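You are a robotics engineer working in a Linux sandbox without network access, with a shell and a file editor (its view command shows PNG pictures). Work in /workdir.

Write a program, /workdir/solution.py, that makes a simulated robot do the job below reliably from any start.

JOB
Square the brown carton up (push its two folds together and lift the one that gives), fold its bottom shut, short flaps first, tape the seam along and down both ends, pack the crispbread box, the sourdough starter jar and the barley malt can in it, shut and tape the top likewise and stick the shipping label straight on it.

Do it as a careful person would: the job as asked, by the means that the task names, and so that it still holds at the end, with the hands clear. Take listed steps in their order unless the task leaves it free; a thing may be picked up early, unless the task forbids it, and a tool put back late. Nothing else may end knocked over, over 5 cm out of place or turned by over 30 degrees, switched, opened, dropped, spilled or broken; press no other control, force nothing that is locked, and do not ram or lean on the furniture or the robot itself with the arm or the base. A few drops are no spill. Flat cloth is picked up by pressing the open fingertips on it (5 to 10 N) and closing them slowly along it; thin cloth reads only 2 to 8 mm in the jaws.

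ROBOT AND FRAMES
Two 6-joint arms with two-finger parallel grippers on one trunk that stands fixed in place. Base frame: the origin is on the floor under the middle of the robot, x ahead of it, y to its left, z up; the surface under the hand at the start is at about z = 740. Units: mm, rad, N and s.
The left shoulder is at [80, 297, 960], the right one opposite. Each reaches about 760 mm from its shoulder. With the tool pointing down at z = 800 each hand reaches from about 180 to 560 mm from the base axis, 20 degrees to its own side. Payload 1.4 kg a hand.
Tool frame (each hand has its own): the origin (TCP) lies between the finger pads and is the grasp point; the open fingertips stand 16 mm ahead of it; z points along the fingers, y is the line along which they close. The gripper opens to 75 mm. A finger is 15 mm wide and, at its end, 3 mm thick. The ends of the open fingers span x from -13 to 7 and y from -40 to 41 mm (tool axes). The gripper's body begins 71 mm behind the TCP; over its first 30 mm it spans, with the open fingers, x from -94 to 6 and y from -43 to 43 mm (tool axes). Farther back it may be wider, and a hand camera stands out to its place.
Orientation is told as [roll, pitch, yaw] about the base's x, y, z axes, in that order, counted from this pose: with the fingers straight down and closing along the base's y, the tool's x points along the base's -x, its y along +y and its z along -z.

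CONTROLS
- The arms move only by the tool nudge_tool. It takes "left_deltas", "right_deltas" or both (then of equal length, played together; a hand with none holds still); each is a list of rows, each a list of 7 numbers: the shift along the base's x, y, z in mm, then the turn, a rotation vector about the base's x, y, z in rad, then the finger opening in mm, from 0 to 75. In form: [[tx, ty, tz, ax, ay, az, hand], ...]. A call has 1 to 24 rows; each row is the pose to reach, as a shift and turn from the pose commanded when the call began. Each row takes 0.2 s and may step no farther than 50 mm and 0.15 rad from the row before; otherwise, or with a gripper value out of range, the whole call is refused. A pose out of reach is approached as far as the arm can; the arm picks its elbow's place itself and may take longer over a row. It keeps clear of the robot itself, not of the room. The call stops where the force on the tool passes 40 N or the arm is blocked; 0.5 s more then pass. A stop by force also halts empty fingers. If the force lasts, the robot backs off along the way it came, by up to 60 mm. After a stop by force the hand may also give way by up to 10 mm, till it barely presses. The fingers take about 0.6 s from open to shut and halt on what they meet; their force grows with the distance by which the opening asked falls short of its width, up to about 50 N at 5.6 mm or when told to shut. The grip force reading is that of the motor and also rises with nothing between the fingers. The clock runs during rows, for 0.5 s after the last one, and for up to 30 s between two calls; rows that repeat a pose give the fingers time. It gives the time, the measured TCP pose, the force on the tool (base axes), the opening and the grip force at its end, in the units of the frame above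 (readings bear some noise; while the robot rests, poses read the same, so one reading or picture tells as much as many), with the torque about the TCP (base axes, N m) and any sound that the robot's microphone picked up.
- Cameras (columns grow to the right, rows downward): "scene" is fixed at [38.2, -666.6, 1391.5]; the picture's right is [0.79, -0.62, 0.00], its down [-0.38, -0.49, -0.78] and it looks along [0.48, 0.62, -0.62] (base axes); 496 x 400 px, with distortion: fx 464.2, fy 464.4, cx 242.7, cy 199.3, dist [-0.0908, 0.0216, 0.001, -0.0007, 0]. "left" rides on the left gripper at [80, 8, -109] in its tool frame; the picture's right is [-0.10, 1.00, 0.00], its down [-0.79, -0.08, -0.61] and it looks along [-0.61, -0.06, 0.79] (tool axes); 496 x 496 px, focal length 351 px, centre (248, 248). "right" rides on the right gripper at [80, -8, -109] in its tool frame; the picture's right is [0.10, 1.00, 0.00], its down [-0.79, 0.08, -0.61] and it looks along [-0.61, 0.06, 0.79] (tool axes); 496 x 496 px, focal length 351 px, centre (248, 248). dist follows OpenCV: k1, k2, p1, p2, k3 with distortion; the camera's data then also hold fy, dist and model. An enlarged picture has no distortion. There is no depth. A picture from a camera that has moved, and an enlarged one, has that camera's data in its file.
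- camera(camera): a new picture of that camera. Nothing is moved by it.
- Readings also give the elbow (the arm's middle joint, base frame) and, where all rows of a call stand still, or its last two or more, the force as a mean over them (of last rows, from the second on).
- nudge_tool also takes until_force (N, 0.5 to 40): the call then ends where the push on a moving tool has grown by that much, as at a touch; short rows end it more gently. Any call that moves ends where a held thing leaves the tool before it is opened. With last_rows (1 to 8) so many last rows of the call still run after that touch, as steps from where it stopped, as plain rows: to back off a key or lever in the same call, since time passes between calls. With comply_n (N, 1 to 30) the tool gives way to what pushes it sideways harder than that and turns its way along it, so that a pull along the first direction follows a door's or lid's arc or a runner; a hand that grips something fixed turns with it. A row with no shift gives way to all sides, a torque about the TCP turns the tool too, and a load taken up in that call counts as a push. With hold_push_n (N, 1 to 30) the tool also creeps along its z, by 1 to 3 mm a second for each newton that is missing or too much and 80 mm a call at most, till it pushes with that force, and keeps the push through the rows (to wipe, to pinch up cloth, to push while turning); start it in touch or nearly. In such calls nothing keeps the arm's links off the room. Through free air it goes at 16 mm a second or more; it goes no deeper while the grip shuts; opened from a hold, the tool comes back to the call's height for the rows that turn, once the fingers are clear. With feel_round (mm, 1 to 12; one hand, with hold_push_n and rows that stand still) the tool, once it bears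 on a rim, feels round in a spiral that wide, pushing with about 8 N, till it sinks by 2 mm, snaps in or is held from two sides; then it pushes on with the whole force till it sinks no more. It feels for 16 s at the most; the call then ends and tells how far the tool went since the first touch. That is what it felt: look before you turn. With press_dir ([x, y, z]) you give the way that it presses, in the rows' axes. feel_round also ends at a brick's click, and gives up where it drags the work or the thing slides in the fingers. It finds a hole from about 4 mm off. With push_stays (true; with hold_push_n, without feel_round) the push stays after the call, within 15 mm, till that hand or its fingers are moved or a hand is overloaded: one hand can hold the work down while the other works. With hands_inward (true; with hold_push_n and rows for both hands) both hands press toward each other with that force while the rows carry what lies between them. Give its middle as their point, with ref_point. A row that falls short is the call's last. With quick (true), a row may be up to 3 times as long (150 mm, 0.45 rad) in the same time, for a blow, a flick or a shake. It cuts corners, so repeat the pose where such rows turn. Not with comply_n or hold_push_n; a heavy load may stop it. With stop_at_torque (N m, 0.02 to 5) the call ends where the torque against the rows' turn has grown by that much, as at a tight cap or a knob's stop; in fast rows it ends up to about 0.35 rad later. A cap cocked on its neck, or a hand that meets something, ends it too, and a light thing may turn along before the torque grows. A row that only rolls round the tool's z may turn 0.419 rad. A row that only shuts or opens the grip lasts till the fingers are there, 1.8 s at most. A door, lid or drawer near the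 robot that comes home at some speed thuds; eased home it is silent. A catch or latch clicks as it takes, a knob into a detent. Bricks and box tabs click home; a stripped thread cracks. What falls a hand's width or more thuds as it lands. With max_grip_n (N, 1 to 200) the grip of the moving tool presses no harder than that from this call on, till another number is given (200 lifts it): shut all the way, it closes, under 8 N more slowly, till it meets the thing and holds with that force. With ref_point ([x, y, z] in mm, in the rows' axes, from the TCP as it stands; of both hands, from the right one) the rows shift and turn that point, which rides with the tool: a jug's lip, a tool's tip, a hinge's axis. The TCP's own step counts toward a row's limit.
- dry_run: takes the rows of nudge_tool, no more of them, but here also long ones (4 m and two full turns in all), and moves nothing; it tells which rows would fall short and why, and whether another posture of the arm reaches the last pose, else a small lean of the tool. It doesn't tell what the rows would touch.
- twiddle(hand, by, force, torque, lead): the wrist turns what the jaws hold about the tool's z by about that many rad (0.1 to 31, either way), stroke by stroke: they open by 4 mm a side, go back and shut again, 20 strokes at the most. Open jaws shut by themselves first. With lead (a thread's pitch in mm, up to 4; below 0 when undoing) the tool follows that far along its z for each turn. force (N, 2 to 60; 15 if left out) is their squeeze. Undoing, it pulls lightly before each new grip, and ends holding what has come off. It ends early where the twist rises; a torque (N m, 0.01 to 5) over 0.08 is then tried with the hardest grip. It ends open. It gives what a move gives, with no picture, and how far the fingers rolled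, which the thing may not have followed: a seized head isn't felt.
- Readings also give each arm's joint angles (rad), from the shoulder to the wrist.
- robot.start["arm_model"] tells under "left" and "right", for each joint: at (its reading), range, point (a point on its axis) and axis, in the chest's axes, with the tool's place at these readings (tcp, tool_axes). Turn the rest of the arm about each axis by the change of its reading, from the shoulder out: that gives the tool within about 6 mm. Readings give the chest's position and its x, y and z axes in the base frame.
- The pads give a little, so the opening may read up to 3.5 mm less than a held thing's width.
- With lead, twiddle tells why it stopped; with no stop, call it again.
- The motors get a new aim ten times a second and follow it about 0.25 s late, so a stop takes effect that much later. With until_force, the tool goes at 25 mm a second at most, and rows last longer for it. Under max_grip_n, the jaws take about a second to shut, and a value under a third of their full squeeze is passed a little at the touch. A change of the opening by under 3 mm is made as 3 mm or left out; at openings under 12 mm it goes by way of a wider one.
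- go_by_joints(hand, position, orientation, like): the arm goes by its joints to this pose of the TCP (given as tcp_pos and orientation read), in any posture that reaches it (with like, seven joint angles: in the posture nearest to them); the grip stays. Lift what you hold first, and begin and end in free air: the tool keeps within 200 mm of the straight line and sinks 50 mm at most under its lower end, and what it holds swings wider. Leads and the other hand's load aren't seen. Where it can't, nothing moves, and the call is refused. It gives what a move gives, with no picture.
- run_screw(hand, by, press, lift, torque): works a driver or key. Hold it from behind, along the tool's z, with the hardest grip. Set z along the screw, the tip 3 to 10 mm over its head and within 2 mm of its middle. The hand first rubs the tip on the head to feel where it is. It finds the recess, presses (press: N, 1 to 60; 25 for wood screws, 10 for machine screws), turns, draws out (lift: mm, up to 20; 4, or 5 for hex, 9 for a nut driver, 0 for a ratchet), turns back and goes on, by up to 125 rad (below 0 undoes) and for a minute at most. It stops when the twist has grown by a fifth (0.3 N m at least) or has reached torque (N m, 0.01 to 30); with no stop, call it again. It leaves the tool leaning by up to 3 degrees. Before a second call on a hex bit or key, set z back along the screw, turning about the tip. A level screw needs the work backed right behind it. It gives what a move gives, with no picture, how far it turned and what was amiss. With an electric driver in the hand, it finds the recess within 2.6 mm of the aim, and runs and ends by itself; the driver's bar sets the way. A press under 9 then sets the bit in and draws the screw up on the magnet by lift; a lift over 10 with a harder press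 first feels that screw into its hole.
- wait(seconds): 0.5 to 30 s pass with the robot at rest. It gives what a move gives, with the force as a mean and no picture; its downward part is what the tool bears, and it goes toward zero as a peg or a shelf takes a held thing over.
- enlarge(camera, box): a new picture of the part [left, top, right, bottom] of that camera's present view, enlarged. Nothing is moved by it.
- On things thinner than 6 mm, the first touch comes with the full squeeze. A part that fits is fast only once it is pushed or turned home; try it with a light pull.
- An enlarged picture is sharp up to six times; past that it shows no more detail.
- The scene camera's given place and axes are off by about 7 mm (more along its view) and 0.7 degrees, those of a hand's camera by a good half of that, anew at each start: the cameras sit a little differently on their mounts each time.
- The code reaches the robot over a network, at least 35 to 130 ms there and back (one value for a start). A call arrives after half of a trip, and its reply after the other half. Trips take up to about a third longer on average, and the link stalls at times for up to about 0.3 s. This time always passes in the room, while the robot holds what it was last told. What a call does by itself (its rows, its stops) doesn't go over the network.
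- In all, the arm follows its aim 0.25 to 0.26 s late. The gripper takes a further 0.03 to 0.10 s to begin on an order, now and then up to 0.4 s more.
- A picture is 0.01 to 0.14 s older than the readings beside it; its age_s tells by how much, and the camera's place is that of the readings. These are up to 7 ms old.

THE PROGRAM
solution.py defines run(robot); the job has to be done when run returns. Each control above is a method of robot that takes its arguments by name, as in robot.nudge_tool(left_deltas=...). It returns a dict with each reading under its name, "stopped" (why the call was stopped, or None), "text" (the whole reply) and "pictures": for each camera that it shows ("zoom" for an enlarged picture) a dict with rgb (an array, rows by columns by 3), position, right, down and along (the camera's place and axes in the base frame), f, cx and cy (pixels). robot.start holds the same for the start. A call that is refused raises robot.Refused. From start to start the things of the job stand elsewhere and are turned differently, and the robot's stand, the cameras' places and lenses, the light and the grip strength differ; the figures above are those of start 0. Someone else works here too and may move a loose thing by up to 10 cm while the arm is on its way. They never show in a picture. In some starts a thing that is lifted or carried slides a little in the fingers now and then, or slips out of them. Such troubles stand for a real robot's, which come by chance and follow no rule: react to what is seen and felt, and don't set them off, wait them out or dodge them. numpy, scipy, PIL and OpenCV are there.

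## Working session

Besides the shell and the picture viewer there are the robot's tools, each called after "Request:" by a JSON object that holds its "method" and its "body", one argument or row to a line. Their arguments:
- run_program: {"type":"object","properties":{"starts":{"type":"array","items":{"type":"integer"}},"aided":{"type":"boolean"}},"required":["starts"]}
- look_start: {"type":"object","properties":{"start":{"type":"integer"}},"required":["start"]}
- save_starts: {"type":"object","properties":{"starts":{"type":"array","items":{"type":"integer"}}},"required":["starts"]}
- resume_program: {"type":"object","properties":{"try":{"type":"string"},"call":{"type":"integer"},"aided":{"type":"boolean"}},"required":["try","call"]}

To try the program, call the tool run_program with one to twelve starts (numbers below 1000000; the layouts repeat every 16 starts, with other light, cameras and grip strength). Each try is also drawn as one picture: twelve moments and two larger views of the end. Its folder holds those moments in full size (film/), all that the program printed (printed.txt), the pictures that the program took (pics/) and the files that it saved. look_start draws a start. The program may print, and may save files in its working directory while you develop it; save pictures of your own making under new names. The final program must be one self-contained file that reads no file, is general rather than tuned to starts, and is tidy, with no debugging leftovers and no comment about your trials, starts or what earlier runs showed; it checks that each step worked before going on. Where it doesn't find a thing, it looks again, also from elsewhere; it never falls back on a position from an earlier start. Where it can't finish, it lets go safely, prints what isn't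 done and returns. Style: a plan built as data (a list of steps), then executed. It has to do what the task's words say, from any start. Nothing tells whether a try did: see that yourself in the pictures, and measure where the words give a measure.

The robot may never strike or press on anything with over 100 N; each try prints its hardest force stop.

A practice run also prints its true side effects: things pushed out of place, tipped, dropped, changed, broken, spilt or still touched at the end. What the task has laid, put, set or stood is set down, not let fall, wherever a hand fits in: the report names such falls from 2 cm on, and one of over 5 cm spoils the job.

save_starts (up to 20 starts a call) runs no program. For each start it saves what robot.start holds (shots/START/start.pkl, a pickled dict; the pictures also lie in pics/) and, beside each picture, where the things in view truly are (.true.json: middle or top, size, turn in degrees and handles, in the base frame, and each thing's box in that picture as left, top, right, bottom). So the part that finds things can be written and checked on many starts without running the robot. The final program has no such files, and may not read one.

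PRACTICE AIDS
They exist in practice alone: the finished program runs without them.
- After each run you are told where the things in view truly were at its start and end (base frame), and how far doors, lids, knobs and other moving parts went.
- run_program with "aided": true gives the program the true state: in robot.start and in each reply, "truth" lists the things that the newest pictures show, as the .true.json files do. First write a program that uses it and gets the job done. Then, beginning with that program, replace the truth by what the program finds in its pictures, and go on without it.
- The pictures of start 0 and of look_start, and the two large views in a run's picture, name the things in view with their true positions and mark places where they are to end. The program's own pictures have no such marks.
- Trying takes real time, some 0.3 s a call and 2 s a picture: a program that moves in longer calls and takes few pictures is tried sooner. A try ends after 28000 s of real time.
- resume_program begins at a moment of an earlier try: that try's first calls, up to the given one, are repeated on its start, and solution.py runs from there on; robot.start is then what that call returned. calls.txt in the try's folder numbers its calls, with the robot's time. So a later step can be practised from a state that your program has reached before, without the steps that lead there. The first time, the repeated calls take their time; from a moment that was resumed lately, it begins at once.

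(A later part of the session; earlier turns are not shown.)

```bash
cd /workdir; W=170 dev/l | grep -v '^\[[0-9]*\]  [l] tip' | sed 's/bbf=.*//'
```

```text
#### 062_start4
== step 11 after call 225 clock 398.5 real 0 fix
== step 12 after call 225 clock 398.5 real 0 stand the carton upright
[226]  r tip=[467.7 -373.4 803.7] e=[-4.0 1.2 -2.1] eR=[-0.0 0.6 0.3] F=[5.2 -0.1 -1.3] gap=0.0
[227]  r tip=[503.0 -63.2 837.1] e=[-2.1 1.3 1.4] eR=[0.0 0.0 0.1] F=[-5.6 0.0 0.9] gap=0.0
[230] see carton [448.5 33.2 865.7] yaw -150.1 fold 87 flaps [[90, 90, 90, 90], [0, 0, 0, 0]] | err [0.7 -2.0 -0.3] 0.0deg fold 87 bb=90 fb=90 lb=91 rb=91 m=0.90 moved 2
[231]  r tip=[491.5 -45.8 824.6] e=[-2.0 -0.5 3.9] eR=[0.0 -0.1 0.4] F=[0.5 -0.9 2.0] gap=0.0
[231]  true [447.7 35.2 866.0] ex[-87 -50   0] ey[   0    0 -100] yaw -150.1 fold 87 
[232]  r tip=[487.7 -35.4 823.3] e=[0.1 -0.5 2.6] eR=[0.0 -0.1 0.1] F=[8.6 -3.9 -0.6] gap=0.0
[232]  true [449.7 36.2 866.0] ex[-87 -50   0] ey[   0    0 -100] yaw -150.1 fold 87 
[233]  r tip=[487.0 -35.5 907.3] e=[-0.6 -0.5 -2.3] eR=[-0.0 -0.2 -0.0] F=[2.4 -4.5 -3.6] gap=0.0
[233]  true [448.7 36.2 950.4] ex[-87 -50   1] ey[  -1    0 -100] yaw -150.1 fold 87 
[234]  r tip=[400.7 -79.3 907.0] e=[-2.2 -0.9 -2.4] eR=[-0.1 0.7 0.6] F=[5.2 -4.9 -0.4] gap=0.0
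[234]  true [403.6 1.7 948.9] ex[-100   -1    3] ey[  -3    0 -100] yaw -179.4 fold 87 
[235]  r tip=[403.6 -78.8 906.6] e=[0.4 -0.2 -2.9] eR=[-0.3 -0.3 0.2] F=[-7.4 -5.3 -0.1] gap=0.0
[235]  true [443.6 1.7 892.4] ex[17 -1 99] ey[-99   0  17] yaw -3.4 fold 87 
[236]  r tip=[402.7 -78.7 909.5] e=[-0.4 -0.2 -0.1] eR=[0.1 0.2 0.4] F=[-7.8 -3.7 -1.7] gap=0.0
[236]  true [390.8 -0.4 853.5] ex[97  2 25] ey[-25   3  97] yaw 1.2 fold 87 
[237]  r tip=[401.8 -78.9 882.5] e=[-1.4 -0.4 -0.1] eR=[0.2 -0.0 0.4] F=[0.4 -4.1 1.9] gap=0.0
[237]  true [393.0 -0.4 825.3] ex[95  2 30] ey[-30   3  95] yaw 1.2 fold 87 
[238]  r tip=[420.7 -78.7 867.8] e=[-3.0 -0.2 -1.1] eR=[0.1 0.3 0.3] F=[-7.6 -4.9 -0.3] gap=0.0
[238]  true [404.3 -0.4 812.1] ex[99  1 16] ey[-16   3  99] yaw 0.6 fold 87 
[239]  r tip=[436.1 -78.7 853.5] e=[-4.1 -0.2 -0.8] eR=[-0.1 0.4 0.3] F=[-9.3 -5.2 -0.5] gap=0.0
[239]  true [413.7 0.7 799.3] ex[100   0   5] ey[ -5   2 100] yaw 0.0 fold 87 
[240]  r tip=[448.0 -78.1 842.0] e=[-6.7 0.3 4.5] eR=[0.5 1.3 0.4] F=[-9.6 -5.7 2.6] gap=0.0
[240]  true [422.4 1.7 792.0] ex[100  -1   0] ey[  0   0 100] yaw -0.6 fold 87 
[241]  r tip=[450.8 -84.4 842.1] e=[-4.0 1.9 4.6] eR=[0.8 0.8 0.2] F=[8.0 1.7 0.5] gap=0.0
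[241]  true [422.4 1.7 792.0] ex[100  -1   0] ey[  0   0 100] yaw -0.6 fold 87 
[242]  r tip=[454.3 -111.0 843.3] e=[-0.6 2.3 0.7] eR=[0.7 0.3 0.0] F=[7.9 2.1 -1.9] gap=0.0
[242]  true [422.4 1.7 792.0] ex[100  -1   0] ey[  0   0 100] yaw -0.6 fold 87 
[243]  r tip=[429.4 -116.0 938.7] e=[0.5 -0.6 0.8] eR=[0.2 -0.4 -0.1] F=[5.7 1.8 1.4] gap=75.0
[246] see carton [423.4 0.6 792.5] yaw -0.6 fold 87 flaps [[90, 90, 90, 90], [0, 0, 0, 0]] | err [1.0 -1.1 0.5] 0.0deg fold 87 bb=90 fb=90 lb=90 rb=90 m=0.94 moved 32
== step 13 after call 246 clock 431.7 real 59 
== step 14 after call 246 clock 431.7 real 59 turn it for packing
[251] see carton [422.6 -0.5 792.5] yaw -0.6 fold 88 flaps [[90, 90, 90, 90], [0, 0, 0, 0]] | err [0.2 -2.2 0.5] 0.1deg fold 87 bb=90? fb=90 lb=90 rb=90 m=0.87 moved 1
[257] see carton [450.5 33.9 792.5] yaw 32.2 fold 88 flaps [[90, 90, 90, 90], [0, 0, 0, 0]] | err [0.9 -1.4 0.5] 0.2deg fold 87 bb=90 fb=90 lb=90 rb=90 m=0.90 moved 0
== step 15 after call 257 clock 457.0 real 94 END
```

```bash
cd /workdir; ls; wc -l src/*.py dev/*.py
```

```text
dev
pics
runs
shots
solution.py
src
start0
tmp
   241 src/10_geometry.py
   374 src/20_arms.py
   297 src/30_vision.py
   159 src/40_things.py
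   219 src/50_bench.py
   117 src/60_goods.py
   205 src/70_carton.py
    94 src/75_flaps.py
   128 src/80_tape.py
    19 src/90_plan.py
    63 dev/cal1.py
    31 dev/cal2.py
    17 dev/cal3.py
    36 dev/cal4.py
    35 dev/cal5.py
    19 dev/cam0.py
    49 dev/chk.py
     5 dev/dev.py
     4 dev/exp.py
    21 dev/hull.py
   115 dev/kin.py
    35 dev/lay.py
    28 dev/mont.py
   130 dev/rig0.py
   157 dev/rig1.py
   143 dev/tail.py
    26 dev/v1.py
  2767 total
```

```bash
cd /workdir; cat src/00*.py src/10*.py src/20*.py
```

```text
"""Square a carton up, tape its bottom, pack it, tape its top and label it."""
import itertools
import math
import re

import cv2
import numpy as np
from scipy.spatial.transform import Rotation

# ---------------------------------------------------------------- geometry (mm; degrees unless said otherwise)

X, Y, Z = np.eye(3)
DOWN = np.diag([-1.0, 1.0, -1.0])
HANDS = ('left', 'right')
SIDE = {'left': 1.0, 'right': -1.0}
OTHER = {'left': 'right', 'right': 'left'}
TABLE = 740.0
CORNERS = np.array(list(itertools.product((-1.0, 1.0), repeat=3)))


def vec(*values):
    return np.array(values, float)


def norm(v):
    return float(np.linalg.norm(v))


def unit(v):
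    return np.asarray(v, float) / norm(v)


def sin(angle):
    return math.sin(math.radians(angle))


def cos(angle):
    return math.cos(math.radians(angle))


def wrap(angle, period=360.0):
    return (angle + period / 2) % period - period / 2


def heading(angle):
    return vec(cos(angle), sin(angle), 0.0)


def bearing(v):
    return math.degrees(math.atan2(v[1], v[0]))


def level(p, z):
    return vec(p[0], p[1], z)


def skew(v):
    return np.array([[0.0, -v[2], v[1]], [v[2], 0.0, -v[0]], [-v[1], v[0], 0.0]])


def spin(axis, radians):
    """Rotation matrices about a unit axis, for one angle or an array of them."""
    k = skew(axis)
    radians = np.asarray(radians, float)[..., None, None]
    return np.eye(3) + np.sin(radians) * k + (1 - np.cos(radians)) * (k @ k)


def turn(axis, angle):
    return spin(axis, math.radians(angle))


def rotvec(matrix):
    return Rotation.from_matrix(matrix).as_rotvec()


def from_rotvec(v):
    return spin(unit(v), norm(v)) if norm(v) > 1e-12 else np.eye(3)


class Pose:
    """A place p and axes R (as columns) in some frame."""

    def __init__(self, p=(0, 0, 0), R=None):
        self.p = np.array(p, float)
        self.R = np.eye(3) if R is None else np.array(R, float)

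    def __mul__(self, other):
        return Pose(self.p + self.R @ other.p, self.R @ other.R)

    def __call__(self, points):
        return np.asarray(points, float) @ self.R.T + self.p

    @property
    def yaw(self):
        return bearing(self.R[:, 0])

    def inv(self):
        return Pose(-self.R.T @ self.p, self.R.T)

    def shifted(self, shift):
        return Pose(self.p + shift, self.R)

    def turned(self, axis, angle, about=None):
        q = turn(axis, angle)
        about = self.p if about is None else about
        return Pose(about + q @ (self.p - about), q @ self.R)

    def toward(self, other, share):
        return Pose(self.p + share * (other.p - self.p), from_rotvec(share * rotvec(other.R @ self.R.T)) @ self.R)

    def gap_to(self, other):
        """Distance in mm and turn in rad."""
        return norm(other.p - self.p), norm(rotvec(other.R @ self.R.T))


def lying(x, y, z, yaw):
    return Pose((x, y, z), turn(Z, yaw))


def box_corners(low, high):
    return (vec(*low) + high) / 2 + CORNERS * (vec(*high) - low) / 2


def drum_corners(centre, radius, low, high):
    rim = [vec(*centre, 0) + radius * heading(a) for a in range(0, 360, 15)]
    return np.array([p + z * Z for z in (low, high) for p in rim])


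# ---------------------------------------------------------------- the arms' build (joint angles in rad)

JOINT_RANGE = np.array([[-2.583, 3.019], [-1.536, 2.059], [0.035, 3.054],
                        [-1.536, 1.536], [0.035, 3.107], [-2.059, 2.059]])
UPPER_ARM, FOREARM, WRIST, HAND = vec(0, 0, 264), vec(245, 0, 60), vec(0, 0, -74), vec(44, 0, 166.3)
FOOT = {hand: vec(60, 300 * SIDE[hand], 960) for hand in HANDS}
TIP = vec(-3, 0, 16)


def arm_chain(hand, q):
    """Joint places, joint axes, and the tool's place and axes, for one set of joint angles or an array of them."""
    s = SIDE[hand]
    plane = spin(Z, -s * q[..., 0])
    upper = plane @ spin(Y, q[..., 1])
    fore = upper @ spin(Y, q[..., 2] - math.pi / 2)
    link = fore @ spin(Y, q[..., 3] - math.pi / 2)
    swung = link @ spin(X, s * (q[..., 4] - math.pi / 2))
    tool = swung @ spin(Z, s * q[..., 5]) @ DOWN
    base = FOOT[hand] + 0 * plane[..., 0]
    shoulder = base + 20 * plane[..., 0]
    elbow = shoulder + upper @ UPPER_ARM
    wrist = elbow + fore @ FOREARM
    centre = wrist + link @ WRIST
    places = np.stack([base, shoulder, elbow, wrist, centre, centre], -2)
    axes = np.stack([-s * plane[..., 2]] + 3 * [plane[..., 1]] + [s * link[..., 0], s * swung[..., 2]], -2)
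    return places, axes, centre + tool @ HAND, tool


def tool_at(hand, q):
    return Pose(*arm_chain(hand, q)[2:])


def jacobian(hand, q, point=None):
    """How a point that rides on the tool shifts (mm) and turns with each joint."""
    places, axes, tcp, _ = arm_chain(hand, q)
    return np.vstack([np.cross(axes, (tcp if point is None else point) - places).T, axes.T])


def joint_torques(hand, q, force, at):
    """Torques (N m) with which the joints give a force at a point of the tool."""
    return jacobian(hand, q, tool_at(hand, q)(at))[:3].T @ force / 1000


def own_weight(hand, q):
    """Torques (N m) with which the joints bear the arm."""
    places, axes, tcp, tool = arm_chain(hand, q)
    masses = ((1.47, (places[1] + places[2]) / 2, 2), (0.98, (places[2] + places[3]) / 2, 3), (0.47, places[3], 3),
              (0.40, places[4], 4), (0.87, tcp + tool @ vec(-39, 0, -101), 6))
    return sum(9.81e-3 * mass * np.cross(axes, place - places)[:, 2] * (np.arange(6) < joints)
               for mass, place, joints in masses)


def joints_for(hand, pose):
    """Joint angles (elbow up) for a tool pose, and the least room to a joint's end (below 0: out of reach)."""
    s = SIDE[hand]
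    centre = pose.p - pose.R @ HAND - FOOT[hand]
    swing = math.atan2(centre[1], centre[0])
    local = spin(Z, -swing) @ pose.R
    sideways = math.asin(np.clip(local[1, 2], -1, 1))
    pitch = math.atan2(-local[0, 2], -local[2, 2])
    rest = (spin(Y, pitch) @ spin(X, sideways)).T @ local @ DOWN
    out = math.hypot(centre[0], centre[1]) - 20 - WRIST[2] * math.sin(pitch)
    up = centre[2] - WRIST[2] * math.cos(pitch)
    upper, fore = norm(UPPER_ARM), norm(FOREARM)
    cosine = (out ** 2 + up ** 2 - upper ** 2 - fore ** 2) / (2 * upper * fore)
    bend = math.acos(np.clip(cosine, -1, 1))
    shoulder = math.atan2(out, up) - math.atan2(fore * math.sin(bend), upper + fore * math.cos(bend))
    elbow = bend + math.atan2(FOREARM[2], FOREARM[0])
    q = vec(-s * swing, shoulder, elbow, wrap(pitch + math.pi - shoulder - elbow, 2 * math.pi),
            math.pi / 2 + s * sideways, s * math.atan2(rest[1, 0], rest[0, 0]))
    room = min(np.min(q - JOINT_RANGE[:, 0]), np.min(JOINT_RANGE[:, 1] - q), bend - 0.15)
    return q, (room if cosine < 1 else 0.85 - cosine)


def down(yaw=0.0, lean=0.0, side=0.0):
    """Tool axes: the fingers swing from straight down by `lean` toward the heading `yaw` and by `side` to its left."""
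    return turn(Z, yaw) @ turn(Y, -lean) @ turn(X, side) @ DOWN


def tool_axes(along, back):
    """Tool axes with z along the fingers and x (the camera's side) as near to `back` as can be."""
    z = unit(along)
    x = unit(back - z * np.dot(back, z))
    return np.column_stack([x, np.cross(z, x), z])


def placed(point, R, local=TIP):
    """The tool pose with axes R that puts a point of the tool, by default the fingertips, at a place."""
    return Pose(point - R @ local, R)


def hand_balls(hand, gap):
    """Balls (x, y, z, radius in tool axes) that cover the fingers, the gripper and its camera."""
    s = SIDE[hand]
    finger = ((-3, 12, 5, 2), (-8, -5, 10, 3), (-14, -25, 15, 6), (-10, -50, 16, 10), (-42, -52, 18, 10),
              (-68, -62, 12, 8))
    balls = [(x, k * min(gap / 2 + out, 47 - r), z, r) for k in (1, -1) for x, z, r, out in finger]
    balls += [(x, y, -87, 19) for x in (-77, -44, -11) for y in (-26, 0, 26)]
    balls += [(-44, 0, z, 33) for z in (-120, -145, -166)]
    return np.array(balls + [(85, 8 * s, -120, 19), (55, 6 * s, -130, 9), (25, 3 * s, -138, 9)], float)


def arm_balls(hand, q, on_tool):
    """Middles and radii of balls that cover the arm and what rides on its tool."""
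    places, axes, tcp, tool = arm_chain(hand, q)
    middles = [tcp[..., None, :] + on_tool[:, :3] @ np.swapaxes(tool, -1, -2)]
    radii = [on_tool[:, 3]]
    for first, shares, radius in ((1, np.linspace(0.3, 1, 5), 48), (2, np.linspace(0.14, 1, 7), 42), (3, vec(0.5), 40)):
        start, end = places[..., first, None, :], places[..., first + 1, None, :]
        middles.append(start + shares[:, None] * (end - start))
        radii.append(np.full(len(shares), radius))
    middles.append(places[..., 4, None, :] + SIDE[hand] * vec(40, 68)[:, None] * axes[..., 4, None, :])
    return np.concatenate(middles, -2), np.concatenate(radii + [vec(33, 33)])


# ---------------------------------------------------------------- moving the arms

STIFFNESS = vec(80, 80, 80, 10, 10, 10)
FRICTION = vec(6.5, 11, 17.5, 21.5, 19.5, 15.5) / 1000
LOAD_FRICTION = vec(0, 1.7, 0, 0, 0, 0) / 1000
SAG = vec(0, 0.55, 0.45, 0, 0, 0) / 1000
FLEX = vec(0, 0.8, 0.6, 5, 9, 9) / 1000
PLAY = vec(3, 0.8, 0.6, 2.1, 3, 2.5) / 1000
NO_FORCE = np.zeros(3)
# Unknown errors. For each arm: six joint zeros, its foot's shift and turn, its camera's shift and turn.
ERROR_SLOT = {'left': slice(0, 18), 'right': slice(18, 36), 'scene': slice(36, 42)}
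ERROR_SIZE = np.r_[2 * [0.015, 0.015, 0.015, 0.05, 0.035, 0.04, 2, 2, 2, 0.004, 0.004, 0.001,
                        3, 3, 3, 0.006, 0.006, 0.006], 5, 5, 5, 0.008, 0.008, 0.008]


def first_errors():
    """The errors to start from and their covariance; the joint zeros cancel at the middle of the work space."""
    errors, mixing = np.zeros(len(ERROR_SIZE)), np.eye(len(ERROR_SIZE))
    for hand in HANDS:
        at = ERROR_SLOT[hand].start
        errors[at + 8], errors[at + 10] = -3.0, -0.015
        middle = joints_for(hand, Pose((375, 250 * SIDE[hand], 900), DOWN))[0]
        mixing[at + 6:at + 9, at:at + 6] = -jacobian(hand, middle)[:3]
    return errors, mixing @ np.diag(ERROR_SIZE ** 2) @ mixing.T


def displaced(pose, error):
    return Pose(pose.p + error[:3], from_rotvec(error[3:]) @ pose.R)


def footing(hand, errors):
    """How the whole arm is displaced."""
    return displaced(Pose(FOOT[hand]), errors[ERROR_SLOT[hand]][6:12]) * Pose(-FOOT[hand])


def true_tool(hand, q, errors):
    return footing(hand, errors) * tool_at(hand, q + errors[ERROR_SLOT[hand]][:6])


class Trouble(Exception):
    """A step has not worked."""


class Way:
    """A pose that a hand passes, with its finger gap there and the force that it gives at the tool point `at`."""

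    def __init__(self, pose, gap=None, force=NO_FORCE, at=TIP, pace=35.0, rest=0):
        self.pose, self.gap, self.force, self.at, self.pace, self.rest = pose, gap, force, at, pace, rest

    def toward(self, other, share, gap):
        weights = vec((1 - share) * norm(self.force), share * norm(other.force)) + 1e-9
        return Way(self.pose.toward(other.pose, share), gap, self.force + share * (other.force - self.force),
                   weights @ [self.at, other.at] / weights.sum())


class Load:
    """What a hand carries: its weight, its middle of mass and balls that cover it, in tool axes."""

    def __init__(self, weight=0.0, middle=NO_FORCE, balls=()):
        self.weight, self.middle, self.balls = weight, middle, np.reshape(balls, (-1, 4))


class Arms:
    """Moves both hands to true poses, allowing for the joints' errors, friction and give."""

    def __init__(self, robot):
        self.robot = robot
        self.reply = robot.start
        self.errors, self.doubt = first_errors()
        self.load = {hand: Load() for hand in HANDS}
        self.gap = {hand: float(np.clip(self.reply[hand + '_finger_gap'], 0, 75)) for hand in HANDS}
        self.sent, self.goal, self.drag, self.trim = {}, {}, {}, {}
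        self.adrift = set()
        self.heard = ''
        for hand in HANDS:
            self.take_stock(hand)

    def take_stock(self, hand):
        """The hand is commanded to where it is."""
        self.sent[hand] = self.reading(hand)
        self.drag[hand], self.trim[hand] = np.zeros(6), np.zeros(6)
        self.goal[hand] = Way(self.sent[hand])
        self.goal[hand] = Way(self.pose(hand))

    def call(self, control, **arguments):
        reply = getattr(self.robot, control)(**arguments)
        if 'left_tcp_pos' in reply:
            self.reply = reply
        if control not in ('camera', 'enlarge'):
            self.heard += ' '.join(re.findall(r'heard: (.*)', reply['text'])) + ' '
        return reply

    def reading(self, hand):
        angles = Rotation.from_euler('xyz', self.reply[hand + '_orientation'])
        return Pose(self.reply[hand + '_tcp_pos'], angles.as_matrix() @ DOWN)

    def opening(self, hand):
        return self.reply[hand + '_finger_gap']

    def force(self, hand):
        return np.array(self.reply[hand + '_wrist_force'], float)

    def effort(self, hand, q, way):
        """Joint torques for the load and the push."""
        load = self.load[hand]
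        return joint_torques(hand, q, load.weight * Z, load.middle) + joint_torques(hand, q, way.force, way.at)

    def give(self, hand, way):
        """How far the command has to lie beyond the pose for the load and the push."""
        q = joints_for(hand, way.pose)[0]
        return jacobian(hand, q)[:3] @ (self.effort(hand, q, way) / STIFFNESS)

    def bent_joints(self, hand):
        """The joint angles as read, with the links' bend but without the zeros' errors."""
        q = joints_for(hand, self.reading(hand))[0]
        return q - FLEX * (own_weight(hand, q) + self.effort(hand, q, self.goal[hand])) - PLAY * self.drag[hand]

    def pose(self, hand):
        return true_tool(hand, self.bent_joints(hand), self.errors)

    def joints(self, hand, pose):
        return joints_for(hand, footing(hand, self.errors).inv() * pose)

    def tip(self, hand):
        return self.pose(hand)(TIP)

    def aim(self, hand):
        return self.goal[hand].pose

    def on_tool(self, hand, gap=None):
        gap = max(self.gap[hand], self.opening(hand)) if gap is None else gap
        return np.vstack([hand_balls(hand, gap), self.load[hand].balls])

    def command_for(self, hand, q, way, drag):
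        effort, weight = self.effort(hand, q, way), own_weight(hand, q)
        q = (q - self.errors[ERROR_SLOT[hand]][:6] + self.trim[hand] + FLEX * (weight + effort) + SAG * weight
             + effort / STIFFNESS + drag * (FRICTION + LOAD_FRICTION * np.abs(weight + effort) + PLAY))
        return np.clip(q, JOINT_RANGE[:, 0] + 0.01, JOINT_RANGE[:, 1] - 0.01)

    def spread(self, stages):
        """Cuts stages (each a dict of hand: Way) into short steps."""
        last, gaps, steps = dict(self.goal), dict(self.gap), []
        for stage in stages:
            count = 1
            for hand, way in stage.items():
                shift, angle = last[hand].pose.gap_to(way.pose)
                push = norm(self.give(hand, way) - self.give(hand, Way(way.pose, None, last[hand].force, last[hand].at)))
                count = max(count, math.ceil(max(shift / way.pace, angle / min(0.13, 0.04 + way.pace / 400), push / 22) - 0.01))
                gaps[hand] = gaps[hand] if way.gap is None else way.gap
            for i in range(count + max(way.rest for way in stage.values())):
                share = min(1.0, (i + 1) / count)
                steps.append({hand: last[hand].toward(way, share, gaps[hand]) for hand, way in stage.items()})
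            last.update(stage)
        return steps

    def first_of(self, steps):
        """As many steps as one call takes: a push that grows much within a call would count as a blocked arm."""
        before = {hand: self.give(hand, self.goal[hand]) for hand in HANDS}
        for count, step in enumerate(steps[1:24], 1):
            if any(norm(self.give(hand, way) - before[hand]) > 45 for hand, way in step.items()):
                return steps[:count]
        return steps[:24]

    def rows_for(self, steps):
        """For each row and each hand that it moves: the pose to command, the Way and the joints' drag."""
        sent, drag, rows = dict(self.sent), dict(self.drag), []
        joints = {hand: self.joints(hand, self.aim(hand))[0] for hand in HANDS}
        for number, step in enumerate(steps):
            wanted, count = {}, 1
            for hand, way in step.items():
                q, room = self.joints(hand, way.pose)
                if room < -0.2:
                    raise Trouble(f'the {hand} hand cannot reach {way.pose.p.round()}')
                drag[hand] = np.clip(drag[hand] + (q - joints[hand]) / 0.002, -1, 1)
                joints[hand] = q
                wanted[hand] = tool_at(hand, self.command_for(hand, q, way, drag[hand]))
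                shift, angle = sent[hand].gap_to(wanted[hand])
                count = max(count, math.ceil(max(shift / 49, angle / 0.147)))
            rows += [(number, {hand: (sent[hand].toward(wanted[hand], (i + 1) / count), step[hand], drag[hand])
                               for hand in step}) for i in range(count)]
            sent.update(wanted)
        return rows

    def deltas(self, hand, rows):
        """The hand's rows for the robot, and its state after each of them."""
        sent, way = self.sent[hand], self.goal[hand]
        states = [(sent, Way(way.pose, self.gap[hand], way.force, way.at), self.drag[hand])]
        for _, row in rows:
            states.append(row.get(hand, states[-1]))
        return [[*map(float, pose.p - sent.p), *map(float, rotvec(pose.R @ sent.R.T)), float(way.gap)]
                for pose, way, _ in states[1:]], states

    def run(self, *stages, letting_go=False, **options):
        """Takes the hands through the stages. With letting_go it goes on when something leaves the fingers."""
        steps, shortfalls = self.spread(stages), 0
        while steps:
            rows = self.rows_for(self.first_of(steps))
            while len(rows) > 24:
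                rows = [row for row in rows if row[0] < rows[24][0]] or rows[:24]
            moves = {hand: self.deltas(hand, rows) for hand in HANDS if any(hand in row for _, row in rows)}
            reply = self.call('nudge_tool', **{hand + '_deltas': move[0] for hand, move in moves.items()}, **options)
            short = {hand: (int(row), float(by)) for hand, row, by in
                     re.findall(r'(\w+) hand out of reach.*?row (\d+).*?short by ([\d.]+)', reply['text'])}
            last = [int(row) for row in re.findall(r'row (\d+)', reply['stopped'] or '')]
            last = min(last + [row for row, _ in short.values()] + [len(rows)])
            for hand, (_, states) in moves.items():
                self.sent[hand], self.goal[hand], self.drag[hand] = states[last]
                self.gap[hand] = self.goal[hand].gap
                if reply['stopped']:
                    self.take_stock(hand)
                elif hand in short:
                    step = states[last - 1][0].gap_to(self.sent[hand])[0]
                    self.sent[hand] = self.sent[hand].toward(states[last - 1][0], short[hand][1] / max(step, short[hand][1], 1))
                    self.adrift.add(hand)
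            if reply['stopped'] and not (letting_go and 'left the tool' in reply['stopped']):
                self.adrift.update(moves)
                raise Trouble(reply['stopped'].split(';')[0])
            shortfalls += bool(short)
            if shortfalls > 6:
                raise Trouble('the arms cannot go that way')
            steps = steps[rows[last - 1][0] + 1:]

    def grip(self, hand, gap, **options):
        way = self.goal[hand]
        self.run({hand: Way(way.pose, gap, way.force, way.at, rest=2)}, letting_go=True, **options)

    def settle(self, *hands):
        """In free air: takes out the error that the joints' friction has left."""
        for _ in range(2):
            hands = [hand for hand in hands if norm(self.tip(hand) - self.aim(hand)(TIP)) > 2]
            for hand in hands:
                miss = self.joints(hand, self.aim(hand))[0] - self.joints(hand, self.pose(hand))[0]
                miss = np.where(np.abs(miss) > 0.0025, miss, 0).clip(-0.02, 0.02)
                self.trim[hand] = self.trim[hand] + np.where(miss * self.drag[hand] < 0, miss / 2, miss)
                self.drag[hand] = np.where(miss, np.sign(miss), self.drag[hand])
            if hands:
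                self.run({hand: Way(self.aim(hand), rest=1) for hand in hands})

    def regain(self):
        """In free air: makes sure again of the commanded pose after rows that fell short."""
        for hand in sorted(self.adrift):
            self.take_stock(hand)
            pose = self.sent[hand]
            try:
                self.call('go_by_joints', hand=hand, position=list(map(float, pose.p)),
                          orientation=list(map(float, Rotation.from_matrix(pose.R @ DOWN).as_euler('xyz'))),
                          like=list(map(float, self.reply[hand + '_joint angles'])))
            except self.robot.Refused:
                continue
            self.adrift.discard(hand)


# ---------------------------------------------------------------- free ways through the room

BODY = (Pose((45, 0, 800)), vec(115, 370, 105)), (Pose((60, 300, 950)), vec(55, 55, 60)), \
    (Pose((60, -300, 950)), vec(55, 55, 60))
HOME = {hand: Pose((235, 325 * SIDE[hand], 965), down(-12 * SIDE[hand], 3)) for hand in HANDS}


def block(pose, low, high):
    """A box as its middle's pose and its half sizes."""
    return pose * Pose((vec(*low) + high) / 2), (vec(*high) - low) / 2


def off_block(middles, radii, pose, half):
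    out = np.abs(pose.inv()(middles)) - half
    return (np.linalg.norm(np.maximum(out, 0), axis=-1) + np.minimum(out.max(-1), 0) - radii).min(-1)


def off_balls(middles, radii, others, other_radii):
    apart = np.linalg.norm(middles[..., :, None, :] - others[..., None, :, :], axis=-1)
    return (apart - radii[:, None] - other_radii).min((-1, -2))


def joint_line(stations):
    """Joint angles in small steps through the stations."""
    line = [stations[0]]
    for start, end in zip(stations, stations[1:]):
        count = max(1, math.ceil(np.max(np.abs(end - start) / vec(0.07, 0.07, 0.07, 0.1, 0.1, 0.12))))
        line += [start + (end - start) * (i + 1) / count for i in range(count)]
    return np.array(line)


class Router:
    """Finds ways for the hands that keep clear of the blocks, the robot's body and each other."""

    MARGIN = 22.0
    ARM_MARGIN = 18.0

    def __init__(self, arms, blocks):
        self.arms, self.blocks = arms, blocks

    def clearance(self, hand, q, other=None, gap=None):
        """Free distance (mm) at joint angles q; `other` are the other arm's."""
        on_tool = self.arms.on_tool(hand, gap)
        middles, radii = arm_balls(hand, q, on_tool)
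        n = len(on_tool)
        free = [off_block(middles, radii, *b) for b in self.blocks]
        free += [off_block(middles[..., :n, :], radii[:n], *b) for b in BODY]
        free.append(off_balls(middles[..., :n, :], radii[:n], middles[..., n:n + 7, :], radii[n:n + 7]))
        if other is not None:
            others = arm_balls(OTHER[hand], other, self.arms.on_tool(OTHER[hand]))
            free.append(off_balls(middles, radii, *others) - self.ARM_MARGIN)
        return np.min(free, 0)

    def between(self, joints):
        """Free distance (mm) between the two arms at these joint angles."""
        return off_balls(*[part for hand, q in joints.items() for part in arm_balls(hand, q, self.arms.on_tool(hand))])

    def shortfall(self, hand, line, other):
        """By how much a line comes nearer to things than the margin, or than its own ends do."""
        free = self.clearance(hand, line, other)
        tips = arm_chain(hand, line)[2]
        wanted = np.full(len(line), self.MARGIN)
        for end in (0, -1):
            wanted = np.minimum(wanted, free[end] - 2 + 0.2 * np.linalg.norm(tips - tips[end], axis=1))
        return float(np.max(wanted - free))

    def line(self, hand, start, end, other=None):
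        def raised(q, height):
            pose = tool_at(hand, q)
            for shift in (height * Z, height * Z - 0.3 * height * pose.R[:, 2], -height * pose.R[:, 2]):
                lifted, room = joints_for(hand, pose.shifted(shift))
                if room > 0.03:
                    return lifted
            return np.clip(q - vec(0, height / 400, 0, 0, 0, 0), *JOINT_RANGE.T)

        firsts = [[]] + [[raised(start, height)] for height in (50, 110, 180)]
        lasts = [[]] + [[raised(end, height)] for height in (50, 110, 180)]
        dice = np.random.default_rng(0)
        middles = [[], [joints_for(hand, HOME[hand])[0]]]
        middles += [[np.clip((start + end) / 2 - vec(0, 0.2, 0, 0, 0, 0) + dice.normal(0, 0.35, 6),
                             JOINT_RANGE[:, 0] + 0.1, JOINT_RANGE[:, 1] - 0.1)] for _ in range(25)]
        lines = sorted((joint_line([start] + a + b + c + [end]) for a in firsts for b in middles for c in lasts),
                       key=len)
        best = None
        for line in lines:
            short = self.shortfall(hand, line, other)
            if best is None or short < best[0]:
                best = short, line
            if short <= 0:
                break
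        return best

    def stages(self, targets, pace):
        """Stages that bring the hands to their target poses: together if that is safe, else in turn."""
        starts = {hand: joints_for(hand, self.arms.aim(hand))[0] for hand in HANDS}
        ends = {hand: joints_for(hand, pose)[0] for hand, pose in targets.items()}
        for hand, pose in targets.items():
            if joints_for(hand, pose)[1] < -0.1:
                raise Trouble(f'the {hand} hand cannot reach {pose.p.round()}')
        plans = []
        if len(targets) == 2:
            lines = {hand: self.line(hand, starts[hand], ends[hand])[1] for hand in HANDS}
            shares = np.linspace(0, 1, max(len(line) for line in lines.values()))
            lines = {hand: np.column_stack([np.interp(shares, np.linspace(0, 1, len(line)), q) for q in line.T])
                     for hand, line in lines.items()}
            plans.append((max(self.shortfall(hand, lines[hand], lines[OTHER[hand]]) for hand in HANDS),
                          [{hand: lines[hand][i] for hand in HANDS} for i in range(1, len(shares))]))
        for order in itertools.permutations(targets):
            if not plans or min(short for short, _ in plans) > 0:
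                now, worst, plan = dict(starts), -math.inf, []
                for hand in order:
                    if plan:
                        worst = max(worst, min(self.between(starts), self.between(ends), 40.0) - self.between(now))
                    short, line = self.line(hand, starts[hand], ends[hand], now[OTHER[hand]])
                    now[hand], worst, plan = ends[hand], max(worst, short), plan + [{hand: q} for q in line[1:]]
                plans.append((worst, plan))
        short, plan = min(plans, key=lambda p: p[0])
        if short > self.MARGIN:
            raise Trouble('there is no free way for the hands')
        return [{hand: Way(tool_at(hand, q), pace=pace) for hand, q in step.items()} for step in plan]cat: 'src/00*.py': No such file or directory
```

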